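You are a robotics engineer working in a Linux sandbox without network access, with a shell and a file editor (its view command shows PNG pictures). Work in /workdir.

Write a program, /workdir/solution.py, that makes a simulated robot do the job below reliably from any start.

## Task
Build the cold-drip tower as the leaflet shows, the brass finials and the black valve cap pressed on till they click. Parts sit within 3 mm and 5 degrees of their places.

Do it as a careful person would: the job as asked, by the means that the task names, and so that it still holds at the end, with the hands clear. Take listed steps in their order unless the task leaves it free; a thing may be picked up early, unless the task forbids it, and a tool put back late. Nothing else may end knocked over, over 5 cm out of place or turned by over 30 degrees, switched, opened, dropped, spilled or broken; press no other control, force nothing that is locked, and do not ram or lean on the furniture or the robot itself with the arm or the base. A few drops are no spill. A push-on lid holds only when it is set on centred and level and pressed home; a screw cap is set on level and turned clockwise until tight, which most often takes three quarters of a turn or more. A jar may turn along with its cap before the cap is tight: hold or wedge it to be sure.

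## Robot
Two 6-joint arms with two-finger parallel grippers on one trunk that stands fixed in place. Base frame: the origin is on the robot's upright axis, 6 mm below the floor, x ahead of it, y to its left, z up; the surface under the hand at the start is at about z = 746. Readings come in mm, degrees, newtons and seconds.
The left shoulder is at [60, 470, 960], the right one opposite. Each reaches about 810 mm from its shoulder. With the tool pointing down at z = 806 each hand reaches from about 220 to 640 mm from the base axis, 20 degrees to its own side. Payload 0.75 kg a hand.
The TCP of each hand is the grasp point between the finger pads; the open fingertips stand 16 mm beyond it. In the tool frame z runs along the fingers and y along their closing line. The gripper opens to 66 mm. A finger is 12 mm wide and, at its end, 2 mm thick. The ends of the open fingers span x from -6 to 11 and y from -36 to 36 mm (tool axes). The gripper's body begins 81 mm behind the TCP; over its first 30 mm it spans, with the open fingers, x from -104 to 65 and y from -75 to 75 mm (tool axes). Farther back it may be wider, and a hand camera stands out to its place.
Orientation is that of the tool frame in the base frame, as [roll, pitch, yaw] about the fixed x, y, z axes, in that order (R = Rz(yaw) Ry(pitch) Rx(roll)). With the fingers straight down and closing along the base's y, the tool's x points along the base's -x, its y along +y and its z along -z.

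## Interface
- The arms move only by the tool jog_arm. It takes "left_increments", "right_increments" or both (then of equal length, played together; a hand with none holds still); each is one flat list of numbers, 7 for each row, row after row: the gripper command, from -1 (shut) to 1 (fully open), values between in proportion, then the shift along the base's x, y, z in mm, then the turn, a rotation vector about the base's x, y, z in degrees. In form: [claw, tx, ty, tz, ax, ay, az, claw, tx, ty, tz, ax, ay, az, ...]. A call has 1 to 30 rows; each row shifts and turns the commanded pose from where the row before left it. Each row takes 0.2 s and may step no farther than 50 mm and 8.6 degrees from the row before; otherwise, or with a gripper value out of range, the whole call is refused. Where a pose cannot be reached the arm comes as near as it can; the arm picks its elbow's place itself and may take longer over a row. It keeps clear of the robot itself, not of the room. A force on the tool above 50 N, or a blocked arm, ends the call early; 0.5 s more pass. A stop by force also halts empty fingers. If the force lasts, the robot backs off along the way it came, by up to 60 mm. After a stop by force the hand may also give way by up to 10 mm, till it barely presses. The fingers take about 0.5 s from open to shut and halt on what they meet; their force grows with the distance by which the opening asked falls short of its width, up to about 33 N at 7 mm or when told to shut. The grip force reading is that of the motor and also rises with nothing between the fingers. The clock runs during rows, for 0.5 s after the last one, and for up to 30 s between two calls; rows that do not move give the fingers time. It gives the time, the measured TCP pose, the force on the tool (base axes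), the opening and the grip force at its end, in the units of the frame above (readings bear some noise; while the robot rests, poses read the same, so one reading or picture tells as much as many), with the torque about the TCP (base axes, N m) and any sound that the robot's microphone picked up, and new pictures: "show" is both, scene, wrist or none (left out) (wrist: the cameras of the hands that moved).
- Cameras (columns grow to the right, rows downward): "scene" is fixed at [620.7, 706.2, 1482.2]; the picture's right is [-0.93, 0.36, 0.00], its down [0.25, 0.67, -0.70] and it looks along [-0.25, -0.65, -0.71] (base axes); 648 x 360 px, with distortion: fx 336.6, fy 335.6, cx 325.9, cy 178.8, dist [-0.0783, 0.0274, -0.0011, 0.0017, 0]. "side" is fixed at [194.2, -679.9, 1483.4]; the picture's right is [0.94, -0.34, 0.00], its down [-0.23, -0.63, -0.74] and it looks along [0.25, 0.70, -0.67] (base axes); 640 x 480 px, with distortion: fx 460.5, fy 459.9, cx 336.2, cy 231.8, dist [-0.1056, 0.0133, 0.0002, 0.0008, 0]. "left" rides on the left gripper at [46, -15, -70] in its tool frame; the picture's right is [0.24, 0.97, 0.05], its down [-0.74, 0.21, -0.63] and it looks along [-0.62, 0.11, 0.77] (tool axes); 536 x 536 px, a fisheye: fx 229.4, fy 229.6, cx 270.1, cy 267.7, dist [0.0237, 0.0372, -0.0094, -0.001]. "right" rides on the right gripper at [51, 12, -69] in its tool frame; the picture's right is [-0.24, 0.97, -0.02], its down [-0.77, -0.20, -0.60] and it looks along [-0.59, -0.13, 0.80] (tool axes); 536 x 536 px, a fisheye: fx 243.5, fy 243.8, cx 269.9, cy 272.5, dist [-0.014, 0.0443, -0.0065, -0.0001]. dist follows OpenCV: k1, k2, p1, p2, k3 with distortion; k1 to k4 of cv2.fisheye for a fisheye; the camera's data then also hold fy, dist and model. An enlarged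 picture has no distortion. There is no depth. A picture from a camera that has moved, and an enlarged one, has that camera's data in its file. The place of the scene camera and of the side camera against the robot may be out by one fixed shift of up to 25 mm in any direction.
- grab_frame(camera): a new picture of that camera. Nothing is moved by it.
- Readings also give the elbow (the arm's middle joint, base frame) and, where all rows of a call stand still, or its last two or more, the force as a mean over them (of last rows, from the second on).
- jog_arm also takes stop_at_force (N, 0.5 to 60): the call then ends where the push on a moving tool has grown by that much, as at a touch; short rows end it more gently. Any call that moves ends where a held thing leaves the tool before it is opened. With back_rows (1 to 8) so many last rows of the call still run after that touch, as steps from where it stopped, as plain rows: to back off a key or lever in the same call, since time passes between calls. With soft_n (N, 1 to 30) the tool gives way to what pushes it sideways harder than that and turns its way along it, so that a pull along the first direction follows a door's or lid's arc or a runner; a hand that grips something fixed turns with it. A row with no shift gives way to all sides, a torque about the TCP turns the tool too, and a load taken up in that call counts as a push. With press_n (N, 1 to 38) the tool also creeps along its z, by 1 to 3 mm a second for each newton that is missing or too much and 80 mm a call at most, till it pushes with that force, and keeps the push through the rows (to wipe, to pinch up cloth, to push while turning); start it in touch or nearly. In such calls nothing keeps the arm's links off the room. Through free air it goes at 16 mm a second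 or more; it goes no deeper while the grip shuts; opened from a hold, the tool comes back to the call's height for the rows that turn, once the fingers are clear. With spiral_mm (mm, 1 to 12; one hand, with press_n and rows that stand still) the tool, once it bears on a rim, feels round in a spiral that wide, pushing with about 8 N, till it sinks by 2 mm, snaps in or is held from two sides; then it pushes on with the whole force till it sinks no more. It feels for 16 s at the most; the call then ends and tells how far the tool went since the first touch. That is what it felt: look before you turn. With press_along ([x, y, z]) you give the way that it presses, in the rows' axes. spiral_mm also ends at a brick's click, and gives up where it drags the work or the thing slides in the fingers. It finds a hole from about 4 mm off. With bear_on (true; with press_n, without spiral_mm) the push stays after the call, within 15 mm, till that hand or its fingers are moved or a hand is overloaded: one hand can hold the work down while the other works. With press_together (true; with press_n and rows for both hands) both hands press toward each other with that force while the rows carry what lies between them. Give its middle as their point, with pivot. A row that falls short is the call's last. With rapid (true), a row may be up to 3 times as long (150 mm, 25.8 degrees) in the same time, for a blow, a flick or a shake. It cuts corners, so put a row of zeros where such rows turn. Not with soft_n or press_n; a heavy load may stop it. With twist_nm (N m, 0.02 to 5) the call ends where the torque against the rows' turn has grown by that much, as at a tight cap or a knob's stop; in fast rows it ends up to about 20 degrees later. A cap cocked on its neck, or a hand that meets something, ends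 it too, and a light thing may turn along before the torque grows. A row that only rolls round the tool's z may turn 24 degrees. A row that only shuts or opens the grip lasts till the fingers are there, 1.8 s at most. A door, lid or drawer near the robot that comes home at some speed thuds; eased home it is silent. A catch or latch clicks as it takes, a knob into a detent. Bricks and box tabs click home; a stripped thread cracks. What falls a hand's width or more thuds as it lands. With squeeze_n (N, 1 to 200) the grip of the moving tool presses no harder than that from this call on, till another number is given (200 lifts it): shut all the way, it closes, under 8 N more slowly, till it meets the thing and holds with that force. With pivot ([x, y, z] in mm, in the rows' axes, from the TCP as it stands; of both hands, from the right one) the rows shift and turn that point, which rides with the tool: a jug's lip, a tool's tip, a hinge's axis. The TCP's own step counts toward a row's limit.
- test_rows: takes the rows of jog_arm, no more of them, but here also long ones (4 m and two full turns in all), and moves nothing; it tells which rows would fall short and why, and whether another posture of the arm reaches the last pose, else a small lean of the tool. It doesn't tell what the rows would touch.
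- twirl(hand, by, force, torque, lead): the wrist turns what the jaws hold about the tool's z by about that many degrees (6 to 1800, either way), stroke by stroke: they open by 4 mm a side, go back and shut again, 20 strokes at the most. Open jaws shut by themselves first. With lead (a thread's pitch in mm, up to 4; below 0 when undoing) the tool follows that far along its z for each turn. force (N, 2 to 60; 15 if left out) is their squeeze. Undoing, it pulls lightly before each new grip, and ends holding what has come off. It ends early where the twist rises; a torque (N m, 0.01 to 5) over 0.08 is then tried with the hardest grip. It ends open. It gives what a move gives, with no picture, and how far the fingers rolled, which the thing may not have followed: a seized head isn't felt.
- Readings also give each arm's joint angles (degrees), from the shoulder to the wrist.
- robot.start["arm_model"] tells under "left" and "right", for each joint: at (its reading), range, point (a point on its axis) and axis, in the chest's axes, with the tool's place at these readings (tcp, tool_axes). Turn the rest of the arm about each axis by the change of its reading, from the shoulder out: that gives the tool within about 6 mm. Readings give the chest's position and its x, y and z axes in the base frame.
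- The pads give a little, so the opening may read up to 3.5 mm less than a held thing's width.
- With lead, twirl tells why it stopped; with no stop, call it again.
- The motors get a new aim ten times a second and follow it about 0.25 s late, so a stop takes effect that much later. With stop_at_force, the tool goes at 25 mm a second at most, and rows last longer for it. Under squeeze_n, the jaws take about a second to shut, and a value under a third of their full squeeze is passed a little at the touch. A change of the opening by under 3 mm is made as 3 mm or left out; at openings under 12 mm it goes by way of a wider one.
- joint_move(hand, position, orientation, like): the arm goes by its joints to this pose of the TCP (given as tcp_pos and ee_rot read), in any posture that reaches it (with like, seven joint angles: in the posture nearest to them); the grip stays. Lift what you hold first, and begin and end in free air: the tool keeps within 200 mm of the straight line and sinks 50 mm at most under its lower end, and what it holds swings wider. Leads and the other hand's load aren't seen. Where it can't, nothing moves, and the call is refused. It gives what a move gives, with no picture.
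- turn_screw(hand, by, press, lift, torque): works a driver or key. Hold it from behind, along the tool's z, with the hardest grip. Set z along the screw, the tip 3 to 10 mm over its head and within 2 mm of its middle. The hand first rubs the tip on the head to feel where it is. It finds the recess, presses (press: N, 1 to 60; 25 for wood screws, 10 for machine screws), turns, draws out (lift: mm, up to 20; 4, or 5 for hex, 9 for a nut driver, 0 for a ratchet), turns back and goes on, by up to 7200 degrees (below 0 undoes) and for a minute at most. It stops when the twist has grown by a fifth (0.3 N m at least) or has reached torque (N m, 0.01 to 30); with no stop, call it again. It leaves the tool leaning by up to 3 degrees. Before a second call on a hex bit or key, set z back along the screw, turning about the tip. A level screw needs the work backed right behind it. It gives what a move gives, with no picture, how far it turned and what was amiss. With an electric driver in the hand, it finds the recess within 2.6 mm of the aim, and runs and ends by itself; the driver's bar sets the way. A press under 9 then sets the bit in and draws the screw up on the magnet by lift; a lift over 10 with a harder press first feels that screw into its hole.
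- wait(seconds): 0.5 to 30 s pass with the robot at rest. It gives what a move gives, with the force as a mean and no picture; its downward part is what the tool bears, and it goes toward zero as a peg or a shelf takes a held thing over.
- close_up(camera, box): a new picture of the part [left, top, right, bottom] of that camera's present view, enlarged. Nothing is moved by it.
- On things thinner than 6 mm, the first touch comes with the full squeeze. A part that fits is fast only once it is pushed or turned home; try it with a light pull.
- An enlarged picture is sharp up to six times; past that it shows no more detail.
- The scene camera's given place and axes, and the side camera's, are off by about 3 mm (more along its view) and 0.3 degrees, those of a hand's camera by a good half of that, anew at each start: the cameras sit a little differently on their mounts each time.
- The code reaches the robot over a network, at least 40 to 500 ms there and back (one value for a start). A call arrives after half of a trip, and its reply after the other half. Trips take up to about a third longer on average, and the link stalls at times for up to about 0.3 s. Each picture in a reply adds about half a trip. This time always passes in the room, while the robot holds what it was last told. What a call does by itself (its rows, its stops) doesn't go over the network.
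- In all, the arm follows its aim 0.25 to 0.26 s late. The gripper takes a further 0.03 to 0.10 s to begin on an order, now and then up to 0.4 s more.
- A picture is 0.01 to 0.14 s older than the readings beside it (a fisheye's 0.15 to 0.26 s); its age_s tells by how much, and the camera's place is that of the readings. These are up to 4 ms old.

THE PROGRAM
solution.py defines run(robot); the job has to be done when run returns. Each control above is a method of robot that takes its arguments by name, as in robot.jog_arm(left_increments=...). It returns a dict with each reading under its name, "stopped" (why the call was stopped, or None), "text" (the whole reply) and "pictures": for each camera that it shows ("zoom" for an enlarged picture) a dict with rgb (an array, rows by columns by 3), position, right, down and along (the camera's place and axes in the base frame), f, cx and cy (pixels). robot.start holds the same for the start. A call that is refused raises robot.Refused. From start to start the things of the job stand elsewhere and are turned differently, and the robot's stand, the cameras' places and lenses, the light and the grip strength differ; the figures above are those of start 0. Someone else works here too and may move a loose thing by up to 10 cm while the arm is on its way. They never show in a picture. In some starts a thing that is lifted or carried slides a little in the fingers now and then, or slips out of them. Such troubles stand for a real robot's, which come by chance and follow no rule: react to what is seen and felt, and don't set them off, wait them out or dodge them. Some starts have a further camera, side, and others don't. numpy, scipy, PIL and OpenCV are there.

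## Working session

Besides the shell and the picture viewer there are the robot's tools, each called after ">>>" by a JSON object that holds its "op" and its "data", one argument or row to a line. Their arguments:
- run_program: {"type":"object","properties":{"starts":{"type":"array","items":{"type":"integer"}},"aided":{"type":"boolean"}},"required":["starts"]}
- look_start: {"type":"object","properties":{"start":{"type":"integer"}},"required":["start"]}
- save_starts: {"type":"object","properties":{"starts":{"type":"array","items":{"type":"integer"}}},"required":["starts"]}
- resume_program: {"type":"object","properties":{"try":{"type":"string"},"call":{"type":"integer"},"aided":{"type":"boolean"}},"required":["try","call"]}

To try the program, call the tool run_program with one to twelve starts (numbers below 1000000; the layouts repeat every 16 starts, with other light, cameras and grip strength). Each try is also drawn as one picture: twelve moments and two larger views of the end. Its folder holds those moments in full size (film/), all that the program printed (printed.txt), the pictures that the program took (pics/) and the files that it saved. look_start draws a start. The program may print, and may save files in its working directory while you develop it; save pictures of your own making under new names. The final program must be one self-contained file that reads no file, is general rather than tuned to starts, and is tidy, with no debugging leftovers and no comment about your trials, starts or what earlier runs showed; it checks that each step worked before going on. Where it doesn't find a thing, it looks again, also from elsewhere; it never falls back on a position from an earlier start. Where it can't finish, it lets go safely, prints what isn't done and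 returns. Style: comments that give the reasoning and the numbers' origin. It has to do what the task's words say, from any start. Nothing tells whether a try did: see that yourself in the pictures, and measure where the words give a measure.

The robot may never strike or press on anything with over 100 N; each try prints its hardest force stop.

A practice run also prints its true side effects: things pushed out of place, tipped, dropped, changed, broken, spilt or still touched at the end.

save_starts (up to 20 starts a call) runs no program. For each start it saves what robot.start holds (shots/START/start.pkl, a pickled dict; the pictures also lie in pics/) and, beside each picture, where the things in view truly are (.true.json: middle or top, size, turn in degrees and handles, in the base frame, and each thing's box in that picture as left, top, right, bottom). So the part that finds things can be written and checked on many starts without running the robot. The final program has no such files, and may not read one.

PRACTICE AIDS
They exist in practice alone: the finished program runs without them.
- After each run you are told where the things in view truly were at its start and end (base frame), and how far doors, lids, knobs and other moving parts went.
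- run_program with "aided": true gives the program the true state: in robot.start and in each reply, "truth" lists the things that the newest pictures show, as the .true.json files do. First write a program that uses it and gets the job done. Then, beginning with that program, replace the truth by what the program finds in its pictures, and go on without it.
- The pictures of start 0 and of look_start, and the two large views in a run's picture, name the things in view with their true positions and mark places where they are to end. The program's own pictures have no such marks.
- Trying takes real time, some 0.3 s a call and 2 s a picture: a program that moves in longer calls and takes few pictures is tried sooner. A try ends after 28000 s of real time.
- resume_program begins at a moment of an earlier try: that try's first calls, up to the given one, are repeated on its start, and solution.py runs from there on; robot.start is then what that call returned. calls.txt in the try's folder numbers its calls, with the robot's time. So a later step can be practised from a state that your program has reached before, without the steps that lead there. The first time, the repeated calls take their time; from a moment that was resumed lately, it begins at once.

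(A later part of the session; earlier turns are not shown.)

```bash
cd /workdir && cat src/e_kit.py src/f_arm.py
```

```text
# ---------------------------------------------------------------- the kit on the table

class Part:
    """One part. Its link is its pose on its holder: the table (None), a hand, or the base."""

    def __init__(self, belief, kind, place=None, *stages):
        self.belief, self.kind, self.shape = belief, kind, SHAPES[kind]
        self.place, self.stages = place, stages
        self.guides, self.entry = stages[0] if stages else ((), 0)      # of the stage that it is at
        self.link = Link(belief, pose(), spread(0, 0))
        self.holder, self.found, self.taken_from = None, False, None

    def frame(self):
        if self.holder is None:
            return self.link.frame()
        if isinstance(self.holder, Part):
            return self.holder.frame() @ self.belief.scaled(self.link.frame(), 1)
        return self.holder.frame() @ self.link.frame()

    def inward(self):
        """From the robot's axes and millimetres to the part's own axes and units."""
        return np.diag([1 / self.belief.scale] * 3 + [1]) @ inv(self.frame().T)

    def middle(self):
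        return apply(self.frame().T, UP * self.shape.height * self.belief.scale / 2)

    def doubt(self, mm, degrees):
        """A spread for this part; the turn of a round one about its own axis is of no concern."""
        return spread(mm, degrees) * [1, 1, 1, 1, 1, isinstance(self.shape, Plate)]

    def pass_to(self, holder, sigmas):
        frame = self.frame() if holder is None else holder.frame().inverse() @ self.frame()
        self.link.become(self.belief.scaled(frame, -1) if isinstance(holder, Part) else frame, sigmas)
        self.holder = holder


class Kit:
    def __init__(self, belief, arms):
        self.belief, self.arms = belief, arms
        self.parts = [Part(belief, *step) for step in STEPS]
        self.trays = [Part(belief, "tray") for _ in range(2)]
        self.base = self.parts[0]

    def of(self, kind):
        return [part for part in self.parts if part.kind == kind]

    def guides(self, part):
        return [self.parts[index] for index in part.guides]

    def target(self, part):
        """The part's pose in the tower, shifted as far as its guides stand off where it meets them."""
        mouth = part.place + UP * part.entry
        shifts = [apply(guide.link.T, mouth - guide.place) - mouth for guide in self.guides(part) if guide.holder]
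        shift = np.mean(shifts, 0) * [1, 1, 0] if shifts else 0
        return self.base.frame().T @ pose((part.place + shift) * self.belief.scale)

    def headroom(self, part):
        """How far (mm) above its place the part is over everything that surrounds that place."""
        tops = [other.place[2] + other.shape.height for other in self.parts if other.holder is self.base
                and np.hypot(*(other.place - part.place)[:2]) < other.shape.radius + part.shape.radius]
        return max([top - part.place[2] for top in tops] + [part.stages[0][1]]) * self.belief.scale

    def seen_from(self, view, part):
        return self.belief.scaled(view.camera().inverse() @ part.frame(), -1)

    def match(self, view, part):
        """Looks for the part where it may be, leaving out what other parts and the other hand hide."""
        camera, scale = view.camera().T, self.belief.scale
        others = [(other.shape, other.inward() @ camera) for other in self.parts + self.trays
                  if other.found and other is not part]
        hands = [(hand_solids(arm.opening), inv(arm.frame().T) @ camera) for arm in self.arms if arm is not view.arm]

        def visible(points):
            shown = view.shows(points * scale)
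            points = points * scale - 1.5 * unit(points)
            for shape, X in others:
                shown &= ~shape.hides(apply(X, points), X[:3, 3], 0)
            for solids, X in hands:
                shown &= ~blocked(solids, apply(X, points), X[:3, 3], 1.5)
            return shown

        frame = self.seen_from(view, part)
        return Match(view, part.shape, frame.T, self.belief.covariance(frame), visible).search()

    def accept(self, part, match):
        frame = self.seen_from(match.view, part)
        self.belief.learn(frame.J, match.information, match.information @ between(frame.T, match.T) + match.pull)

    def spot(self, view, part):
        """Learns the part's pose from a picture, allowing that it was nudged; tells whether it shows."""
        least = FAINT.get(part.kind, 0.35)
        match, kept = self.match(view, part), self.belief.P.copy()
        if match.share > 0.12 and match.quality < 1.4 * least:
            if part.holder in self.arms:
                part.link.loosen(part.doubt(4, 4))
            else:
                loose = part.holder or part
                loose.link.loosen(loose.doubt((5, 5, 0), (0, 0, 4)))
            wider = self.match(view, part)
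            if wider.quality > 1.2 * max(match.quality, least):
                match = wider
                match.wide = True #DEV
            else:
                self.belief.P = kept
        seen = match.share > 0.12 and match.quality > least
        view.shown = getattr(view, "shown", []) + [(part, match, part.frame().T)] #DEV
        if seen:
            self.accept(part, match)
        return seen

    def seat_camera(self, view):
        """The open fingers in the picture tell how the camera sits on the hand."""
        frame = view.arm.calibration.mount.frame().inverse()
        doubt = self.belief.covariance(frame) + np.diag(spread(0.7, 0) ** 2)
        match = Match(view, Fingers(), frame.T, doubt, lambda points: True).search()
        if match.quality > 0.7:
            information = match.information / 30        # every picture shows the same outline, so each adds little
            self.belief.learn(frame.J, information, information @ between(frame.T, match.T))

    def calibrate(self, views):
        """Learns the arms' errors from all sightings of the base and the shelves; tells if that worked."""
        belief = self.belief
        for view in views:
            self.seat_camera(view)
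        blank = belief.x.copy(), belief.P.copy()
        plates, sightings = [self.base] + self.of("shelf"), {}
        for view in views:
            for kind, match in find_plates(view, belief):
                T = view.camera().T @ match.T
                sightings[view, plates[0 if kind == "base" else 1 if T[1, 3] > 0 else 2]] = match
        for part in plates:
            places = {key: key[0].camera().T @ match.T for key, match in sightings.items() if key[1] is part}
            if not places:
                return False
            typical = min(places.values(), key=lambda T: sum(np.linalg.norm((T - U)[:3, 3]) for U in places.values()))
            part.link.anchor, part.found = typical, True
            for key, T in places.items():
                match = sightings.pop(key)
                turn = between(T, typical)[5]           # a plate looks the same every 120 degrees
                if np.linalg.norm((T - typical)[:3, 3]) < 130:
                    T = nudge(match.T, np.r_[np.zeros(5), turn - wrap(turn, 120 * DEG)])
                    sightings[key] = Match(key[0], part.shape, T, np.diag(spread(2, 2) ** 2)).search()
        for _ in range(2):
            self.settle(views, plates, sightings, blank)
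            for view in views:
                view.arm.calibration.moved_to(view.q)
                for part in plates:
                    kept = belief.P.copy()
                    part.link.loosen(spread(2, 1))
                    match = self.match(view, part)
                    belief.P = kept
                    sightings.pop((view, part), None)
                    if match.quality > 0.42 and match.share > 0.5:
                        sightings[view, part] = match
        self.settle(views, plates, sightings, blank)
        return all(sum(view.arm is arm and part is self.base for view, part in sightings) > 1 for arm in self.arms)

    def settle(self, views, plates, sightings, blank):
        """The first errors are too large for one linear step, so the sightings are taken in repeatedly."""
        belief = self.belief
        for _ in range(4):
            belief.P = blank[1].copy()
            for part in plates:
                part.link.become(Frame(part.link.T), spread(100, 30))
            fixed = slice(0, self.base.link.slot.start)
            belief.P[fixed, fixed] *= 100
            belief.rests(self.base.frame(), 0, 0.2, 0.05)
            for shelf in plates[1:]:
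                belief.rests(shelf.frame(), RACKED["shelf"], 1.5, 5)    # on its two bars, or tipped over one
            for view in views:
                view.arm.calibration.moved_to(view.q)
                for part in plates:
                    if (view, part) in sightings:
                        self.accept(part, sightings[view, part])
            information = np.linalg.inv(blank[1][fixed, fixed])
            belief.learn(np.eye(belief.SIZE)[fixed], information, information @ (blank[0] - belief.x)[fixed])

    def scan(self, views, shape, T, step, count=12):
        """How well all the pictures together show the shape at each place of a square grid around T."""
        scale = self.belief.scale
        offsets = (np.indices((count, count, 1)).reshape(3, -1).T - [(count - 1) / 2, (count - 1) / 2, 0]) * step
        total, weight = np.zeros(len(offsets)), np.full(len(offsets), 0.3)
        for view, camera in views:
            X = inv(camera) @ T
            X[:3, 3] /= scale
            distance = np.linalg.norm(X[:3, 3])
            if X[2, 3] < 0.4 * distance or distance > 700:
                continue
            eye = inv(X)[:3, 3]
            points, tangents = shape.edges(eye, (shape.radius + shape.height / 3) / 5)
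            own = ~shape.hides(points, eye, -0.4)
            pixels, normals, J = view.trace(X, points[own], tangents[own])
            pixels = pixels + (offsets @ T[:3, :3] / scale @ J[:, :, :3].reshape(-1, 3).T).reshape(len(offsets), -1, 2)
            free = sample(view.free, pixels, cv2.INTER_NEAREST) * min(1, (400 / distance) ** 2)
            total += (view.support(pixels, normals, 1) * free).mean(1)
            weight += free.mean(1)
        return T[:3, 3] + offsets, total / weight

    def find_trays(self, views):
        """Each tray carries a shelf in its near, outer quarter."""
        for tray, shelf, side in zip(self.trays, self.of("shelf"), (1, -1)):
            best = -1
            for yaw in np.arange(-40, 41, 2.5) * DEG:
                middle = shelf.frame().T[:3, 3] + rot(UP * yaw) @ [78, -side * 48, 0]
                turn = rot(UP * yaw)
                places, scores = self.scan(views, tray.shape, pose([*middle[:2], self.belief.table], turn), 4, 26)
                if scores.max() > best:
                    best, T = scores.max(), pose(places[scores.argmax()], turn)
            self.put(tray, T, spread((3, 3, 0.5), (0.1, 0.1, 1.5)))

    def put(self, part, T, sigmas):
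        """Enters a part's pose, tied to the base so that later corrections carry it along."""
        base = self.base.frame()
        part.link.become(base @ Frame(inv(base.T) @ T), sigmas)
        part.holder, part.found = None, True

    def level_at(self, points):
        """How far (mm) the points lie outside the nearest tray, in plan."""
        return np.min([tray.shape.beyond_outline(apply(tray.inward(), points)) for tray in self.trays], 0)

    def candidates(self, views, kind, near=None, fallen=False):
        """Poses in which a part of this kind seems to rest, as (merit, pose); a merit of 1 is typical."""
        belief, shape = self.belief, SHAPES[kind]
        radius, heights, colour, typical = LOOKS[kind]
        attitudes = []
        for T in shape.attitudes()[:None if fallen else 1]:
            span = 120 if isinstance(shape, Plate) else 1 if abs(T[2, 2]) > 0.99 else 360
            attitudes += [pose(rotation=rot(UP * yaw)) @ pose(T[:3, 3] * belief.scale, T[:3, :3])
                          for yaw in np.arange(0, span * DEG, 5 / (shape.height / 2 + shape.radius))]
        tiles = np.array([(x, y, 0) for x in range(200, 850, 60) for y in range(-750, 751, 60)])
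        tiles = tiles[self.level_at(tiles) < 130 if near is None else np.hypot(*(tiles - near).T[:2]) < 190]
        spots = []
        for level in {0, RACKED.get(kind, TRAY), TRAY * fallen}:
            side = 1 if level else -1
            for tile, (index, T) in product(tiles[side * self.level_at(tiles) < 45], enumerate(attitudes)):
                p, s = self.scan(views, shape, pose(tile + UP * (belief.table + level * belief.scale)) @ T, 3, 20)
                keep = np.argsort(s)[-25:]
                spots.append(np.c_[p[keep] - T[:3, 3], s[keep], np.full((25, 2), (index, side))])
        spots = np.vstack(spots)
        spots = spots[np.argsort(spots[:, 3])[-20000:]]
        places, poses = spots[:, :3], np.array(attitudes)[spots[:, 4].astype(int)]
        poses[:, :3, 3] += places
        scores = spots[:, 3] * (spots[:, 5] * self.level_at(places) < 3) * (kind == "base" or self.vacant(shape, poses))
        skin = np.vstack([ring_points(radius, z, 100)[0] for z in heights]) * belief.scale
        wood = np.array([(x, y, TRAY) for x in range(-130, 131, 26) for y in range(-130, 131, 26)]) * belief.scale
        wood = np.vstack([apply(tray.frame().T, wood) for tray in self.trays])
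        woods = [view.tint(apply(inv(camera), wood)) for view, camera in views]
        found = []
        for _ in range(40 if fallen else 20):
            if scores.max() < 0.4 * typical:
                break
            T, place = poses[scores.argmax()], places[scores.argmax()]
            scores[(np.linalg.norm(places - place, axis=1) < 20) & (poses[:, :3, 2] @ T[:3, 2] > 0.7)] = 0
            p, s = self.scan(views, shape, T, 1, 7)
            T = pose(p[s.argmax()], T[:3, :3])
            tints = [view.tint(apply(inv(camera) @ T, skin)) - wood for (view, camera), wood in zip(views, woods)]
            tints = [tint for tint in tints if np.isfinite(tint).all()]
            if len(tints) > 1:
                miss = (np.median(tints, 0) - colour) / ([0.12, 0.05, 0.09] + (0.3 if fallen else 0.15) * np.abs(colour))
                self.dbg = getattr(self, "dbg", []) + [(kind, p[s.argmax()], s.max(), np.median(tints, 0))] #DEV
                # A tall thing beside the trays is likelier a glass or a bottle than a part that nobody has moved.
                stray = near is None and shape.height > 25 and place[2] < belief.table + 1
                found.append((min(s.max() / typical, 1.15 + fallen) - 0.02 * miss @ miss - 0.4 * stray, T))
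        return sorted(found, key=lambda offer: -offer[0])

    def vacant(self, shape, poses):
        """In which poses the shape would not be inside a part that is already known."""
        axes = poses[:, None, :3, 3] + np.linspace(0, shape.height, 7)[:, None] * poses[:, None, :3, 2]
        return np.min([other.shape.distance(apply(other.inward(), axes), hollow=False).min(1)
                       for other in self.parts if other.found], 0) > 0.6 * shape.radius

    def find(self, views):
        """Finds the round parts, which start upright; places are shared out so that they are best explained."""
        for small in (False, True):                     # details of the large parts would pass for small ones
            parts = [part for part in self.parts if not part.found and (part.shape.height + part.shape.radius < 40) == small]
            offers = [(*offer, kind) for kind in {part.kind for part in parts} for offer in self.candidates(views, kind)]
            places = []
            for merit, T, kind in sorted(offers, key=lambda offer: -offer[0]):
                near = [claims for U, radius, claims in places if np.linalg.norm((T - U)[:2, 3]) < 1.2 * radius + 8]
                if near:
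                    near[0].setdefault(kind, (merit, T))
                else:
                    places.append((T, SHAPES[kind].radius, {kind: (merit, T)}))
            gains = np.array([[max(claims.get(part.kind, [0])[0] - 0.55, 0) for _, _, claims in places] for part in parts])
            for row, column in zip(*linear_sum_assignment(gains, maximize=True)):
                if gains[row, column]:
                    self.put(parts[row], places[column][2][parts[row].kind][1], parts[row].doubt(1.5, 1))


# ---------------------------------------------------------------- moving an arm

class Trouble(Exception):
    """A step did not go as planned."""


class Barred(Trouble):
    """There is no free way to a pose; nothing has moved."""


class Astray(Trouble):
    """The tower is not where it was."""


class Arm:
    """Drives one arm so that its readings, not its commands, come to the wanted values."""
    GIVE = np.array([0.7, 0.24, 0.15, 0.6, 0.6, 0.6]) * DEG     # each joint's yield per N m, measured by pressing
    DEAD = np.array([0.04, 0.02, 0.04, 0.1, 0.05, 0.1]) * DEG   # a smaller turn than this is not worth asking for

    def __init__(self, robot, side, belief):
        self.robot, self.side = robot, side
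        self.chain = Chain(robot.start, side)
        self.outward = np.sign(self.chain.shoulder[1])
        self.mount = inv(read_pose(robot.start, side)) @ camera_pose(robot.start["pictures"][side])
        self.calibration = Calibration(belief, self.chain, self.mount)
        self.clicks = 0
        self.note(robot.start)
        self.aim, self.command, self.claw, self.held = self.q, self.read, 1.0, None
        self.ways = np.ones(6, int)                     # the direction in which each joint last turned
        self.bias, self.push = np.zeros(6), np.zeros(3)

    def note(self, reply):
        self.q, self.read = self.chain.read(reply, self.side), read_pose(reply, self.side)
        self.opening, self.force = reply[self.side + "_grip_width"], np.array(reply[self.side + "_ft_force"])
        self.clicks += any(sound in reply.get("heard", "") for sound in ("click", "snap"))
        self.calibration.moved_to(self.q)
        if reply.get("stopped"):                        # the robot then holds the pose that it reads
            self.aim, self.command, self.push = self.q, self.read, np.zeros(3)
            raise Trouble(reply["stopped"])

    def frame(self):
        return self.calibration.tool(self.q, self.read)

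    def bearing(self, point):
        return np.arctan2(*(point - self.chain.shoulder)[1::-1])

    def lag(self, q):
        """Reading less command at rest: droop under the arm's weight, and friction against the last turn."""
        weight = self.calibration.errors(q)[1, 6]
        droop = np.array([0, 0.28 + 0.13 * weight, 0.4, 0, 0.2, 0])
        friction = np.array([0.09, 0.27 + 0.08 * abs(weight), 0.4, 0.18, 0.21, 0.14])
        return (droop - friction * self.ways) * DEG + self.bias

    def swing(self, q):
        """Goes to a posture by the joints; this also makes the robot's commanded pose known."""
        self.ways = np.where(q > self.q, 1, -1)
        self.bias *= 0.7
        aim = q - self.lag(q)
        T = self.chain.forward(aim)
        try:
            reply = self.robot.joint_move(
                hand=self.side, position=T[:3, 3].tolist(), like=np.insert(aim * self.chain.signs / DEG, 2, 0).tolist(),
                orientation=Rotation.from_matrix(T[:3, :3]).as_euler("xyz", degrees=True).tolist())
        except self.robot.Refused as refusal:
            raise Barred(str(refusal))
        self.aim, self.command, self.push = aim, T, np.zeros(3)
        self.note(reply)

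    def glide(self, q):
        """Goes the way of a swing at some 10 cm a second, so that what slips out is not flung."""
        self.ways = np.where(q > self.q, 1, -1)
        self.bias, self.push = 0.7 * self.bias, np.zeros(3)
        count = max(np.linalg.norm((self.chain.forward(q) - self.read)[:3, 3]) / 18, np.abs(q - self.q).max() / (4 * DEG))
        self.send(np.linspace(self.aim, q - self.lag(q), int(count) + 3)[1:])

    def send(self, aims):
        """Commands these joint angles, one to a row, and lets the arm come to rest."""
        rows, self.aim = [], aims[-1]
        for aim in aims:
            A, B = self.command, self.chain.forward(aim)
            shift, turn = (B - A)[:3, 3], rotvec(B[:3, :3] @ A[:3, :3].T) / DEG
            count = int(max(np.linalg.norm(shift) / 20, np.linalg.norm(turn) / 5)) + 1
            shift, turn = (shift / count).round(1), (turn / count).round(2)     # as the robot itself rounds them
            self.command = pose(A[:3, 3] + count * shift, rot(count * turn * DEG) @ A[:3, :3])
            rows += [np.r_[self.claw, shift, turn]] * count
        rows += [np.r_[self.claw, np.zeros(6)]] * 2
        for first in range(0, len(rows), 30):
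            self.note(self.robot.jog_arm(**{self.side + "_increments": np.ravel(rows[first:first + 30]).tolist()}))

    def line(self, T, pace=6.0, push=None):
        """Moves the true tool straight to T, pace mm to a row.

        With a push (a force in newtons) the joints are sent on by as much as they yield to it. Without
        one the tool is taken to be in free air, and what it misses by is learnt for the next move.
        """
        start, before = self.frame().T, self.q
        twist = between(start, T)
        pushed, self.push = self.push, np.zeros(3) if push is None else push
        count = int(max(np.linalg.norm(twist[:3]) / pace, np.linalg.norm(twist[3:]) / (3 * DEG),
                        np.linalg.norm(self.push - pushed) / 2)) + 2
        aims, q, wanted = [self.aim], self.q, self.q
        for t in np.arange(1, count + 1) / count:
            q = self.calibration.readings_for(nudge(start, twist * t), q[3])
            if q is None:
                raise Trouble("out of reach")
            going = np.abs(q - wanted) > self.DEAD
            self.ways = np.where(going, np.sign(q - wanted), self.ways)
            going |= (wanted != before) & ((q - wanted) * self.ways > 0)
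            wanted = np.where(going, q, wanted)
            aim = wanted - self.lag(wanted)
            if push is not None or pushed.any():
                force = (pushed + (self.push - pushed) * t) @ T[:3, :3]
                aims.append(aim + self.GIVE * (force @ self.chain.jacobian(q)[:3]) / 1000)
            else:
                aims.append(np.where(going, aim, aims[-1]))
        self.send(aims[1:])
        REC.note("line", (self.side, before, wanted, aims[0], self.aim, self.q, self.ways, pace, push, self.force)) #DEV
        if push is None:
            self.bias += 0.35 * np.clip(self.q - wanted, -DEG / 2, DEG / 2) * (wanted != before)

    def grip(self, opening):
        self.claw = float(np.clip(opening / 33 - 1, -1, 1))
        self.send([self.aim] * 2)

    def view(self, points=None):
        """A new picture from this hand; given points, enlarged so that they fill it."""
        if points is None:
            picture = self.robot.grab_frame(camera=self.side)["pictures"][self.side]
        else:
            lens = Lens(self.robot.start["pictures"][self.side])
            seen = apply(inv(self.frame().T @ self.calibration.mount.T), points)
            flat = np.clip(seen[:, :2] / np.maximum(seen[:, 2:], 1), -1.8, 1.8)
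            middle, half = (flat.max(0) + flat.min(0)) / 2, max(np.ptp(flat, axis=0).max() / 2, 0.17)
            corners = lens.project(np.c_[middle + half * np.array([(-1, -1), (-1, 1), (1, -1), (1, 1)]), np.ones(4)])
            low, high = np.sort(corners, 0)[1:3]        # the enlargement spans the box's straightened corners
            box = np.r_[np.clip(low, 0, lens.size - 20), np.clip(np.maximum(high, low + 20), 20, lens.size)]
            picture = self.robot.close_up(camera=self.side, box=box.astype(int).tolist())["pictures"]["zoom"]
        self.read = camera_pose(picture) @ inv(self.mount)
        return View(picture, self)
```

```bash
cd /workdir && cat src/g_plan.py
```

```text
# ---------------------------------------------------------------- choosing grips, ways and viewpoints

PAD = np.array([4.0, 0.0, 9.0])         # the middle of the fingertips' pads, in tool axes
TALL = 250.0                            # height of a bottle that may stand beside the work
TIP = np.array([9.0, 0.0, 16.0])        # the corner of the fingertips that is lowest when they lean
LIFT = 25.0                             # a part is lifted straight by this much more than frees it

# Where a part is taken: its width there, and the heights that may be used.
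GRIPS = {
    "carafe": (46.4, (71,)), "dark post": (19, (70, 85, 100)), "shelf": (21.65, (0,)), "cylinder": (55, (55,)),
    "sieve": (12.8, (51,)), "dish": (58, (12,)), "pale post": (19, (55, 70, 84)), "finial": (21, (11,)),
    "tank": (54.4, (78,)), "stem": (10, (97,)), "lid": (58, (12,)), "cap": (24.2, (8,)), "base": (21.75, (0,)),
}


def skin(x, y, z, spacing):
    """Points on the faces of a box."""
    axes = [np.linspace(*span, int((span[1] - span[0]) / spacing) + 2) for span in (x, y, z)]
    points = np.stack(np.meshgrid(*axes), -1).reshape(-1, 3)
    return points[((points == points.min(0)) | (points == points.max(0))).any(1)]


# The gripper's rail, the camera, the bracket opposite it and the wrist (tool axes).
BODY = np.vstack([skin((-20, 24), (-75, 75), (-105, -71), 14), skin((30, 68), (-32, 32), (-100, -66), 12),
                  skin((-113, -38), (-22, 22), (-140, -92), 25), skin((-30, 30), (-30, 30), (-230, -105), 30)])


def finger_points(opening):
    z = np.r_[16, 12, 8, 2, -5, np.arange(-13, -75, -8)]
    upper, lower = np.maximum(0.353 * z - 6.7, -25), np.where(z < -42, 31, 12.3 - 0.204 * z)
    inner, outer = 1.97 - 0.123 * z, np.minimum(7.9 - 0.385 * z, 25)
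    return np.vstack([np.c_[x, side * (opening / 2 + y), z] for x in np.linspace(upper, lower, 5)
                      for y in (inner, outer) for side in (1, -1)])


def hand_points(opening):
    return np.vstack([BODY, finger_points(opening)])


def hull_points(part):
    shape = part.shape
    if isinstance(shape, Plate):
        face = np.vstack([shape.outline(12)[0], ring_points(35, 0, 25)[0]])
        return np.vstack([face, face + UP * shape.height]) * part.belief.scale
    return np.vstack([ring_points(radius, z, 15)[0] for radius, bottom, top in shape.hull
                      for z in np.linspace(bottom, top, int((top - bottom) / 25) + 2)]) * part.belief.scale


def cheapest(options, complaint):
    """What goes with the least of the costs that the options begin with."""
    cost, *rest = min(options, key=lambda option: option[0])
    if cost == np.inf:
        raise Trouble(complaint)
    return rest


class Planner:
    def __init__(self, kit):
        self.kit, self.belief, self.bounds = kit, kit.belief, [(UP, 0)] * 3
        self.mishaps = []                               # poses of the tool at which something went wrong

    def other(self, arm):
        return next(other for other in self.kit.arms if other is not arm)

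    def beyond_work(self, points):
        """How far the points lie past the outer and far ends of the work, where other things stand."""
        return np.max([points @ way - limit for way, limit in self.bounds], 0)

    def mark_out(self):
        """The work reaches to a little past the trays, and to a hand's width past any part beside them."""
        left, right = (tray.frame().T[:3, 3] for tray in self.kit.trays)
        along = unit((left - right) * [1, 1, 0])
        edges = np.vstack([apply(tray.frame().T, hull_points(tray)) for tray in self.kit.trays])
        parts = np.array([part.frame().T[:3, 3] for part in self.kit.parts if part.found and not part.holder])
        self.bounds = [(way, max((edges @ way).max() + 50, (parts @ way).max() + 110, limit))
                       for way, (_, limit) in zip((along, -along, np.cross(along, UP)), self.bounds)]

    def room(self, arm, skip=None, hands=True):
        """A function that tells how far each point stays from the table, the robot, the parts and the other hand."""
        solids = [(part.shape, part.inward()) for part in self.kit.parts + self.kit.trays
                  if part.found and part is not skip and part is not arm.held]
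        other = self.other(arm)
        tree = cKDTree(apply(other.frame().T, hand_points(other.opening)))

        def clearance(points):
            heights, (x, y, z) = points[:, 2] - self.belief.table, (points - arm.chain.shoulder).T
            least = np.min([np.minimum(heights, 50), np.maximum(heights - TALL, -self.beyond_work(points)),
                            outside(x - 45, z + 100), outside(np.hypot(x, y) - 130, z)], 0)     # platform, pedestal
            for shape, X in solids:
                local = apply(X, points)
                near = (np.hypot(local[:, 0], local[:, 1]) < shape.radius + 50) & (local[:, 2] < shape.height + 50)
                if near.any():
                    least[near] = np.minimum(least[near], shape.distance(local[near]))
            return np.minimum(least, tree.query(points, distance_upper_bound=70)[0] - 15) if hands else least

        return clearance

    def strain(self, arm, T, lift):
        """How badly the arm is placed for moving straight between T and so much above it."""
        cost, roll = 0.0, 0.0
        for step, height in enumerate(np.linspace(0, lift, 4 if lift else 1)):
            q = arm.calibration.readings_for(raised(T, height), roll)
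            if q is None or (np.abs(q - arm.chain.limits.mean(1)) > np.ptp(arm.chain.limits, axis=1) / 2 - 5 * DEG).any():
                return np.inf
            both = np.array([q, q + self.belief.x[arm.calibration.joints][:6]])
            elbow, wrist = (both[:, 2].min() - arm.chain.crook) / DEG, np.abs(both[:, 4]).min() / DEG
            if elbow < 14:
                return np.inf
            swivel = abs(q[3] - roll) / DEG if step else 0
            # A straight elbow or wrist magnifies every small correction; a rolled forearm is hard to unwind.
            cost = max(cost, (max(45 - elbow, 0) / 15) ** 2 + (max(20 - wrist, 0) / 7) ** 2 + (swivel / 20) ** 2
                       + (q[3] / (75 * DEG)) ** 2 + (q[4] < 0))
            roll = q[3]
        return cost

    def opening_for(self, part):
        return min(GRIPS[part.kind][0] * self.belief.scale + 16, 66)

    def lift_for(self, part):
        """How far the hand has to rise to be over the part, or to have it out of its rack."""
        level = abs(part.frame().T[2, 2]) < 0.8
        return LIFT + (part.shape.radius + 10 if level else max(part.shape.height - min(GRIPS[part.kind][1]), 15))

    def grasps(self, part, floor=1.8):
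        """Poses of the tool in the part's axes, with their costs; the fingertips stay above the floor given.

        A part that has fallen over is taken across its axis or from its foot, with the hand either way
        round, and less deep so as to miss the table.
        """
        flat, scale, erect = isinstance(part.shape, Plate), self.belief.scale, part.frame().T[2, 2]
        leans, depths = range(5, 76, 5), (0,)
        if erect < 0.8:
            leans, depths = [side * lean for lean in range(49, 131, 9) for side in (1, -1)], (0, 2.5, 5)
        for lean, depth, azimuth, height in product(leans, depths, (150, -30) if flat else (0,), GRIPS[part.kind][1]):
            R = tool_rotation(azimuth * DEG, lean * DEG)
            lowest = floor - ((finger_points(0) - PAD)[finger_points(0)[:, 2] > -15] @ R[2]).min() if erect > 0.8 else 0
            point = (part.shape.web * scale if flat else 0) + UP * max(height * scale, lowest)
            grasp = pose(point - R @ (PAD + UP * depth), R)
            if part.shape.distance(apply(grasp, BODY) / scale).min() > 5:
                yield grasp, ((abs(lean) - 30) / 40) ** 2 + height / 100 + depth / 2

    def best_turn(self, arm, part, T, grasp, opening, lift, clearance):
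        """The best of the turns about its own axis that leave the part the same, as (cost, angle)."""
        ahead = (heading(arm.bearing(T[:3, 3])) if abs(T[2, 2]) > 0.8 else -UP) @ T[:3, :3]
        straight = np.arctan2(ahead[1], ahead[0]) - np.arctan2(grasp[1, 2], grasp[0, 2])
        turns = np.arange(-90, 91, 10) if abs(T[2, 2]) > 0.8 else np.arange(-40, 41, 8)
        angles = np.arange(3) * 120 * DEG if isinstance(part.shape, Plate) else straight + turns * DEG
        points, best = hand_points(opening), (np.inf, 0.0)
        regions = np.digitize(points[:, 2], (-65, -15))
        for angle in sorted(angles, key=lambda angle: abs(wrap(angle - straight))):
            cost, tool = (wrap(angle - straight) / (60 * DEG)) ** 2, turned(T, angle) @ grasp
            placed = apply(tool, points)
            if cost >= best[0] or placed[:, 2].min() < self.belief.table:
                continue
            cost += self.strain(arm, tool, lift)
            cost += sum(6 * np.exp(-np.square(between(tool, U) / spread(60, 15)).sum()) for U in self.mishaps)
            if cost < best[0]:
                gaps = clearance(placed)
                gaps = np.array([gaps[regions == region].min() for region in range(3)])     # body, shanks, tips
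                if (gaps > (1.5, 1, 0.3)).all():
                    best = min(best, (cost + np.square(np.maximum((15, 8, 5) - gaps, 0) / (8, 3, 3)).sum(), angle))
        return best

    def seats(self, part):
        """Poses in the tower in which the part may be let go, with their costs."""
        drops = range(0, 22, 3) if part.kind == "sieve" else (0,)       # the fingers barely fit into the cylinder
        return [(drop / 2, raised(self.kit.target(part), drop)) for drop in drops]

    def rests(self, arm, part):
        """The same on the flat inner strip of the arm's tray, for taking a fresh hold."""
        scale, shape, options = self.belief.scale, part.shape, []
        spots = np.array([(x, -arm.outward * y, TRAY) for x in range(-100, 101, 20) for y in (40, 70, 100)]) * scale
        spots = apply(self.kit.trays[self.kit.arms.index(arm)].frame().T, spots)
        others = np.vstack([apply(other.frame().T, hull_points(other)) for other in self.kit.parts
                            if other.found and other is not part])
        for T, turn in product(shape.attitudes(), range(0, 120, 20) if isinstance(shape, Plate) else (0, 180)):
            if T[2, 2] > -0.8 and (T[2, 2] < 0.8 or shape.height < 100):      # a post would not stand by itself
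                poses = [pose(spot, rot(UP * (arm.bearing(spot) + turn * DEG))) @ pose(T[:3, 3] * scale, T[:3, :3])
                         for spot in spots]
                gaps = [cKDTree(others[:, :2]).query(apply(U, hull_points(part))[:, :2])[0].min() for U in poses]
                reaches = np.linalg.norm((spots - arm.chain.shoulder)[:, :2], axis=1)
                best = (np.minimum(gaps, 50) - np.abs(reaches - 430) / 8).argmax()
                if gaps[best] > 8:
                    options.append((8 - 8 * T[2, 2] + T[0, 2], poses[best]))
        return options

    def berth(self, arm, part, grasp, goals, clearance):
        """The least cost of bringing the part to one of the goals with this grasp, and its pose there."""
        opening, options = min(GRIPS[part.kind][0] * self.belief.scale + 7, 66), [(np.inf, None)]
        for extra, T in goals:
            cost, angle = self.best_turn(arm, part, T, grasp, opening, self.kit.headroom(part) + 15, clearance)
            options.append((cost + extra, turned(T, angle)))
        return min(options, key=lambda option: option[0])

    def choose(self, part, goals):
        """The cost, the arm and the grasp that best suit both where the part is and one of goals(arm)."""
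        best, T = (np.inf, None, None), part.frame().T
        grasps = sorted(self.grasps(part), key=lambda entry: entry[1])
        for arm in self.kit.arms:
            clearance, ends = self.room(arm, skip=part, hands=False), goals(arm)
            for grasp, cost in grasps:
                if cost < best[0]:
                    taking, angle = self.best_turn(arm, part, T, grasp, self.opening_for(part), self.lift_for(part), clearance)
                    if cost + taking < best[0]:
                        cost += taking + self.berth(arm, part, grasp, ends, clearance)[0]
                        if cost < best[0]:
                            best = cost, arm, turned(pose(), angle) @ grasp
        return best

    def poke(self, part):
        """The arm, and its pose in the part's axes, for pressing on the part's top with shut fingers."""
        options = []
        for arm, lean in product(self.kit.arms, range(10, 46, 5)):
            R = tool_rotation(0, lean * DEG)
            touch = pose(UP * part.shape.height * self.belief.scale - R @ TIP, R)
            cost, angle = self.best_turn(arm, part, part.frame().T, touch, 0, 25, self.room(arm, part, hands=False))
            lever = np.linalg.norm((part.middle() - arm.chain.shoulder)[:2])
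            options.append((cost + (lean / 25) ** 2 + lever / 150, arm, turned(pose(), angle) @ touch))
        return cheapest(options, "no hand can press it")

    def site(self):
        """Where to build: a place between the trays, on a free straight way, that both arms reach with ease."""
        kit, T = self.kit, self.kit.base.frame().T
        rim = apply(T, hull_points(kit.base))
        loose = [(part.shape, part.inward()) for part in kit.parts[1:] if part.found]

        def gap(shift):
            return min([kit.level_at(rim + shift).min()]
                       + [shape.distance(apply(X, rim + shift + 20 * UP)).min() for shape, X in loose])

        # The table is known to reach as far forward as the trays' inner front corners do.
        a, b = (apply(tray.frame().T, np.array([-150, -side * 145, 0]) * self.belief.scale)
                for tray, side in zip(kit.trays, (1, -1)))
        back, least = unit(np.cross(UP, b - a)), min(gap(0) - 1, 8)
        shifts = np.array([(x, y, 0) for x in range(-240, 1, 10) for y in range(-120, 121, 10)])
        reaches = np.array([np.linalg.norm((T[:3, 3] + shifts - arm.chain.shoulder)[:, :2], axis=1) for arm in kit.arms])
        costs = (np.maximum(reaches - [[560], [590]], 0) ** 2).sum(0) / 50 + 0.1 * np.linalg.norm(shifts, axis=1)
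        best = (np.inf, np.zeros(3))
        for cost, shift in sorted(zip(costs, shifts), key=lambda entry: entry[0]):
            if cost < best[0] and (((rim + shift - a) @ back).min() > 0 or not shift.any()):
                cost += max(30 - gap(shift), 0)
                if cost < best[0] and all(gap(shift * t) > least for t in np.linspace(1, 0.1, 10)):
                    best = cost, shift
        return T[:3, 3] + best[1]

    def tow(self, shift):
        """The arm and the grasp, one fingertip in the recess and one outside, for sliding the base this far."""
        base, options = self.kit.base, []
        for arm in self.kit.arms:
            clearance = self.room(arm, skip=base, hands=False)
            for grasp, cost in self.grasps(base, self.kit.parts[1].place[2] * self.belief.scale):
                taking, angle = self.best_turn(arm, base, base.frame().T, grasp, 40, 40, clearance)
                grasp = turned(pose(), angle) @ grasp
                T = base.frame().T @ grasp
                room = min([clearance(apply(T, BODY) + t * shift).min() for t in np.linspace(0, 1, 5)]
                           + [base.shape.distance(apply(grasp, BODY) / self.belief.scale).min()])
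                cost += taking + self.strain(arm, pose(shift) @ T, 40) + (max(20 - room, 0) / 4) ** 2
                options.append((cost, arm, grasp))
        return cheapest(options, "no hand reaches it")

    def aloft(self, arm, q, height):
        """A posture like q with the tool at least this high, drawn in toward the shoulder if need be."""
        T = arm.calibration.tool(q, arm.chain.forward(q)).T
        T[2, 3] = max(T[2, 3], height)
        for _ in range(30):
            lifted = arm.calibration.readings_for(T, q[3])
            if lifted is not None and lifted[2] - arm.chain.crook > min(20 * DEG, q[2] - arm.chain.crook - DEG):
                return lifted
            T[:3, 3] -= 10 * heading(q[0])
        return q

    def route(self, arm, goal):
        """Postures that lead to the goal with the hand and its load clear of everything."""
        clearance = self.room(arm)
        points = np.vstack([hand_points(arm.opening)[::2]] + ([apply(arm.held.link.T, hull_points(arm.held))] if arm.held else []))

        def tool(q):
            return arm.calibration.tool(q, arm.chain.forward(q)).T

        ends = [apply(tool(q), points) for q in (arm.q, goal)]
        rooms, low = [clearance(end).min() for end in ends], min(tool(q)[2, 3] for q in (arm.q, goal))
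        options, legs = [], {}

        def shortfall(a, b):
            worst = 0.0
            for q in np.linspace(a, b, int(np.abs((b - a) / [1, 1, 1, 3, 3, 4]).max() / (2.5 * DEG)) + 4)[1:]:
                placed = apply(tool(q), points)
                # The soft arm strays up to 3 cm under way, less so near the ends.
                wanted = min([35] + [room - 3 + 0.15 * np.linalg.norm(placed - end, axis=1).min()
                                     for room, end in zip(rooms, ends)])
                worst = max(worst, (wanted - clearance(placed).min()) / max(wanted, 5))
            return worst

        for height, rungs in product(low + np.arange(0, 400, 40), ((), (50,), (40, 100))):
            up, down = ([self.aloft(arm, q, min(tool(q)[2, 3] + rung, height)) for rung in (*rungs, np.inf)]
                        for q in (arm.q, goal))
            stops = [arm.q]
            for q in up + down[::-1]:
                if min(np.abs(q - stops[-1]).max(), np.abs(q - goal).max()) > DEG:
                    stops.append(q)
            ways = [(tuple(a), tuple(b)) for a, b in zip(stops, stops[1:] + [goal])]
            legs.update({way: shortfall(*np.array(way)) for way in ways if way not in legs})
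            options.append((max(legs[way] for way in ways), stops[1:] + [goal]))
            if options[-1][0] < 0.1:
                break
        worst, stops = min(options, key=lambda option: option[0])
        if worst > 0.1: print("  route shortfall %.2f" % worst, np.round(rooms)) #DEV
        if worst > 0.75:
            raise Barred("no free way")
        return stops

    def vantages(self, arm, points, distance, turn, lean, worker=None):
        """Poses, best first, from which the points show past the fingers, about so far off, turned and leaning.

        Beside a working hand's pose, the view is to be across that hand's. Else the place is not well known
        yet, and the hand stays higher than any part stands.
        """
        clearance, middle, hand, options = self.room(arm, hands=False), points.mean(0), hand_points(66), []
        solids = [(part.shape, part.inward()) for part in self.kit.parts if part.found and part.holder not in self.kit.arms]
        busy = worker is not None and cKDTree(np.vstack([apply(raised(worker, height), hand) for height in (0, 50, 100)]))
        for stretch, swerve, dip in product((1, 1.2, 1.45, 1.75), range(-45, 46, 15), (-14, -5, 5, 14, 28)):
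            R = tool_rotation(arm.bearing(middle) + (turn + swerve) * DEG, (lean + dip) * DEG)
            T = pose(middle - R @ (arm.mount[:3, 3] + stretch * distance * unit([-0.2, 0, 1])), R)
            cost, placed, eye = 2 * stretch + (dip / 20) ** 2 + self.strain(arm, T, 0) / 6, apply(T, hand), apply(T, arm.mount[:3, 3])
            cost += 2 * (R[:, 1] @ worker[:3, 1]) ** 2 if busy else (swerve / 30) ** 2
            if cost < np.inf and clearance(placed).min() > 42 and (
                    busy.query(placed[::3])[0].min() > 75 if busy else placed[:, 2].min() > self.belief.table + 170):
                hidden = [shape.hides(apply(X, points + 12 * unit(eye - middle)), apply(X, eye), 2) for shape, X in solids]
                options.append((cost + 6 * np.any(hidden, 0).mean(), T))
        return [T for _, T in sorted(options, key=lambda option: option[0])]
```

```bash
cd /workdir && sed -n 1,250p src/h_job.py
```

```text
# ---------------------------------------------------------------- the job

# Poses of the left hand (x, y, z, azimuth toward the middle, lean); the right hand's are mirrored.
PARK = (300, 480, 1100, 0, 10)
SURVEY = [(420, 570, 1080, 60, 25), (510, 400, 1090, 0, 0), (460, 200, 1090, 20, 3), (330, 110, 1070, 0, 25),
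          (340, 370, 1070, 15, 25)]
PRESSED = ("finial", "cap")


def posed(views):
    return [(view, view.camera().T) for view in views]


class Job:
    def __init__(self, robot):
        self.belief = Belief()
        self.arms = [Arm(robot, side, self.belief) for side in ("left", "right")]
        self.kit = Kit(self.belief, self.arms)
        self.planner = Planner(self.kit)
        self.undone = []

    # ------------------------------------------------------------ getting about and looking

    def station(self, arm, x, y, z, azimuth, lean):
        return pose([x, y * arm.outward, z], tool_rotation(-azimuth * arm.outward * DEG, lean * DEG))

    def travel(self, arm, T, roll=0.0):
        """Goes to a pose by a free way; the other hand, if empty and in the way, makes room."""
        goal, other = arm.calibration.readings_for(T, roll), self.planner.other(arm)
        if goal is None:
            raise Trouble("out of reach")
        try:
            self.follow(arm, goal)
        except Barred:
            if other.held:
                raise
            print("  barred") #DEV
            self.follow(other, other.chain.inverse(self.station(other, *PARK)))
            self.follow(arm, goal)

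    def follow(self, arm, goal):
        for q in self.planner.route(arm, goal) if np.abs(goal - arm.q).max() > DEG else ():
            if arm.held and min(q[4] * np.sign(arm.q[4]), abs(arm.q[4])) > 8 * DEG:     # rows can't pass a straight wrist
                arm.glide(q)
                continue
            if not arm.held:
                with suppress(Barred):                  # the robot refuses a swing that bulges far from the straight line
                    arm.swing(q)
                    continue
            for stop in np.linspace(arm.q, q, 5)[1:]:
                arm.swing(stop)

    def peer(self, arm, points, distance, turn, lean, worker=None, skip=0):
        """Brings a camera to where it sees the points, passing over the best places if told to; tells if it could."""
        for T in self.planner.vantages(arm, points, distance, turn, lean, worker)[skip:40:5]:
            with suppress(Barred):
                self.travel(arm, T)
                return True
        return False

    def watch(self, arm, part, worker, skip=0):
        """Brings the other hand to where it sees this one put the part in."""
        mouth = apply(self.kit.target(part), ring_points(min(part.shape.radius, POST_CIRCLE), part.entry + 5, 20)[0])
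        self.peer(self.planner.other(arm), mouth, 200, 0, 50, worker, skip)

    def hover(self, arm, T, height):
        """Goes to so much above T, in the posture from which the tool can come straight down to it."""
        here, roll = arm.frame().T, 0.0
        if np.linalg.norm((T - here)[:2, 3]) < 15 and np.linalg.norm(between(here, T)[3:]) < 8 * DEG:
            return arm.line(raised(here, T[2, 3] + height - here[2, 3]))
        for level in np.linspace(0, height, 5):
            q = arm.calibration.readings_for(raised(T, level), roll)
            roll = roll if q is None else q[3]
        self.travel(arm, raised(T, height), roll)

    def park(self, arm):
        self.travel(arm, self.station(arm, *PARK))

    def look(self, arm, parts, points=None):
        """Takes a picture and learns from it; returns the parts that it shows where they may be."""
        view = arm.view(points)
        seen = [part for part in parts if self.kit.spot(view, part)]
        REC.look(self, view, view.shown, seen) #DEV
        return seen

    def around(self, part, margin):
        """Points that enclose the part."""
        points = apply(part.frame().T, hull_points(part))
        return np.vstack([points + margin * axis for axis in np.vstack([np.eye(3), -np.eye(3)])])

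    def circle(self, arm, point):
        """Pictures of a place on the table from above and from two sides."""
        ring = ring_points(60, self.belief.table + 30, 30, point * [1, 1, 0])[0]
        return [arm.view() for turn, lean in ((50, 28), (0, 5), (-50, 28)) if self.peer(arm, ring, 295, turn, lean)]

    def free_arms(self, point):
        """The empty hands that can look down on a point, the nearer one first."""
        reaches = {arm: np.linalg.norm((point - arm.chain.shoulder)[:2]) for arm in self.arms if not arm.held}
        return [arm for rank, arm in enumerate(sorted(reaches, key=reaches.get)) if not rank or reaches[arm] < 780]

    def survey(self):
        kit, views = self.kit, []
        for arm in self.arms:
            arm.swing(self.planner.aloft(arm, arm.q, 1080))
            arm.swing(arm.chain.inverse(self.station(arm, *PARK)))
        for arm in self.arms:
            for station in SURVEY:
                arm.swing(arm.chain.inverse(self.station(arm, *station)))
                views.append(arm.view())
        if not kit.calibrate(views):
            raise Trouble("the base and the shelves are not to be seen")
        kit.find_trays(posed(views))
        self.planner.mark_out()
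        for arm, tray in zip(self.arms, kit.trays):
            for view in self.circle(arm, tray.middle()):
                arm.calibration.moved_to(view.q)
                for part in [kit.base] + kit.of("shelf") + [tray]:
                    match = kit.match(view, part)
                    if match.quality > 0.42 and match.share > 0.4:
                        kit.accept(part, match)
                views.append(view)
            self.park(arm)
        kit.find(posed(views))
        print("missing", [p.kind for p in kit.parts if not p.found], "scale %.3f" % self.belief.scale) #DEV

    def search(self, part):
        """Looks for a part that has moved or fallen: where it was last, around there, then all over the work."""
        kit, last = self.kit, part.middle()
        places = sorted((thing.middle() for thing in kit.trays + [kit.base]), key=lambda p: np.linalg.norm(p - last))
        offers = [(1, part.frame().T)] if part.found and part.holder not in self.arms else []
        places = [last] * part.found + places
        part.pass_to(None, spread(0, 0))
        if self.confirm(part, offers):
            return
        for place in places:
            views = []
            for arm in self.free_arms(place)[::-1]:
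                if not self.planner.other(arm).held:
                    self.park(self.planner.other(arm))
                views += self.circle(arm, place)
            offers = kit.candidates(posed(views), part.kind, place, True)
            REC.search(self, part, place, views) #DEV
            if self.confirm(part, [offer for offer in offers[:6] if offer[0] > max(0.5, offers[0][0] - 0.35)]):
                return
        raise Trouble("it is nowhere to be seen")

    def confirm(self, part, offers):
        """Settles in enlarged pictures which of the poses on offer the part has, if any."""
        best = (0.0,)
        for merit, T in offers:
            self.kit.put(part, T, part.doubt(3, 4))
            arm, part.found = self.free_arms(part.middle())[0], False
            self.peer(arm, self.around(part, 0)[::7], 270, 0, 15)
            match = self.kit.match(arm.view(self.around(part, 12)), part)
            REC.look(self, match.view, [(part, match, T)], [part]) #DEV
            print("   offer %.2f" % merit, T[:3, 3], T[:3, 2]) #DEV
            if match.quality > 1.3 * FAINT.get(part.kind, 0.35) and match.quality + merit / 5 > best[0] and match.share > 0.3:
                best = match.quality + merit / 5, T, match
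        part.found = len(best) > 1
        if part.found:
            self.kit.put(part, best[1], part.doubt(3, 4))
            self.kit.accept(part, best[2])
            print("  found", part.frame().T[:3, 3], part.frame().T[:3, 2]) #DEV
        return part.found

    def drag(self, arm, goal):
        """Short strokes, each pulling harder by as much as the last fell behind."""
        pull = 2.0
        for _ in range(12):
            left = (goal - arm.frame().T)[:3, 3] * [1, 1, 0]
            if np.linalg.norm(left) < 6 or pull > 14:
                break
            aim = pose(-unit(left) * max(np.linalg.norm(left) - 25, 0)) @ goal
            arm.line(aim, 4, push=pull * unit(left) - 3 * UP)
            pull += 0.3 * (aim - arm.frame().T)[:3, 3] @ unit(left)
            print("  towed", (arm.frame().T - aim)[:3, 3], "%.1f" % pull, arm.opening, arm.force) #DEV
        arm.line(arm.frame().T, push=0 * UP)

    def draw_base(self, base, towing):
        """Slides the base within easy reach of both arms, unless that has been given up, and looks at it."""
        for _ in range(3 * towing):
            shift = (self.planner.site() - base.frame().T[:3, 3]) * [1, 1, 0]
            print("shift", shift) #DEV
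            if np.linalg.norm(shift) < 25:
                break
            arm, grasp = self.planner.tow(shift)
            self.approach(arm, base, grasp)
            arm.line(base.frame().T @ grasp, 2, push=-4 * UP)
            before = arm.frame().T
            self.close_on(arm, base)
            try:
                self.drag(arm, pose(shift) @ before)
            finally:
                moved = (arm.frame().T - before)[:3, 3] * [1, 1, 0]
                base.link.become(Frame(pose(moved)) @ base.frame(), spread((5, 5, 0.3), (0.1, 0.1, 6)))
            self.let_go(arm, base)
            if not self.look(arm, [base], self.around(base, 15)):
                raise Trouble("it did not follow the hand")
        for arm in self.arms:
            self.peer(arm, self.around(base, 0)[::7] + 25 * UP, 270, 0, 30)
            if not self.look(arm, [base], self.around(base, 15)):
                raise Trouble("it is not where it was")
            self.park(arm)

    # ------------------------------------------------------------ one part

    def approach(self, arm, part, grasp):
        """Brings the open fingers to just above the grasp, looking at the part on the way."""
        lift, opening = self.planner.lift_for(part), self.planner.opening_for(part)
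        self.hover(arm, part.frame().T @ grasp, lift)
        part.link.loosen(part.doubt((2, 2, 0.5), (0.5, 0.5, 2)))
        if not self.look(arm, [part], self.around(part, 12)):
            raise Trouble("it is not where it was")
        if opening < 63:
            arm.grip(opening)
        arm.line(raised(part.frame().T @ grasp, lift - LIFT + 12))
        if not self.look(arm, [part], self.around(part, 6)):
            raise Trouble("it is not where it was")
        self.descend(arm, part.frame().T @ grasp, (15, 7))

    def descend(self, arm, T, heights):
        """Comes down toward T in stages, each of which corrects the last."""
        for height in heights:
            arm.line(raised(T, height), 3.5)
            if (arm.frame().T - T)[2, 3] > height + 9:
                raise Trouble("something is in the hand's way")

    def holds(self, arm, part):
        return -5 < arm.opening - GRIPS[part.kind][0] * self.belief.scale < 3      # the pads give by up to 3.5 mm

    def close_on(self, arm, part):
        arm.grip(0)
        print("  opening %.1f of %.1f" % (arm.opening, GRIPS[part.kind][0] * self.belief.scale)) #DEV
        if not self.holds(arm, part):
            raise Trouble("the fingers did not get it")

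    def pick(self, arm, part, grasp):
        self.approach(arm, part, grasp)
        arm.line(part.frame().T @ grasp, 2, push=0 * UP)
        print("  at grasp", (arm.frame().T - part.frame().T @ grasp)[:3, 3]) #DEV
        self.close_on(arm, part)
        part.pass_to(arm, spread(0, 0))
        arm.held, part.taken_from = part, part.frame().T
        aside = apply(part.link.T @ grasp, PAD)[1]      # the shutting fingers have centred it between them
        part.link.become(Frame(pose([0, -aside, 0])) @ part.link.frame(), part.doubt(1.5, 2))
        arm.line(raised(arm.frame().T, LIFT + 15), 4)
        self.look(arm, [part], self.around(part, 8))

    def lay_down(self, arm, part):
        """Puts the part in the hand down on a tray."""
```

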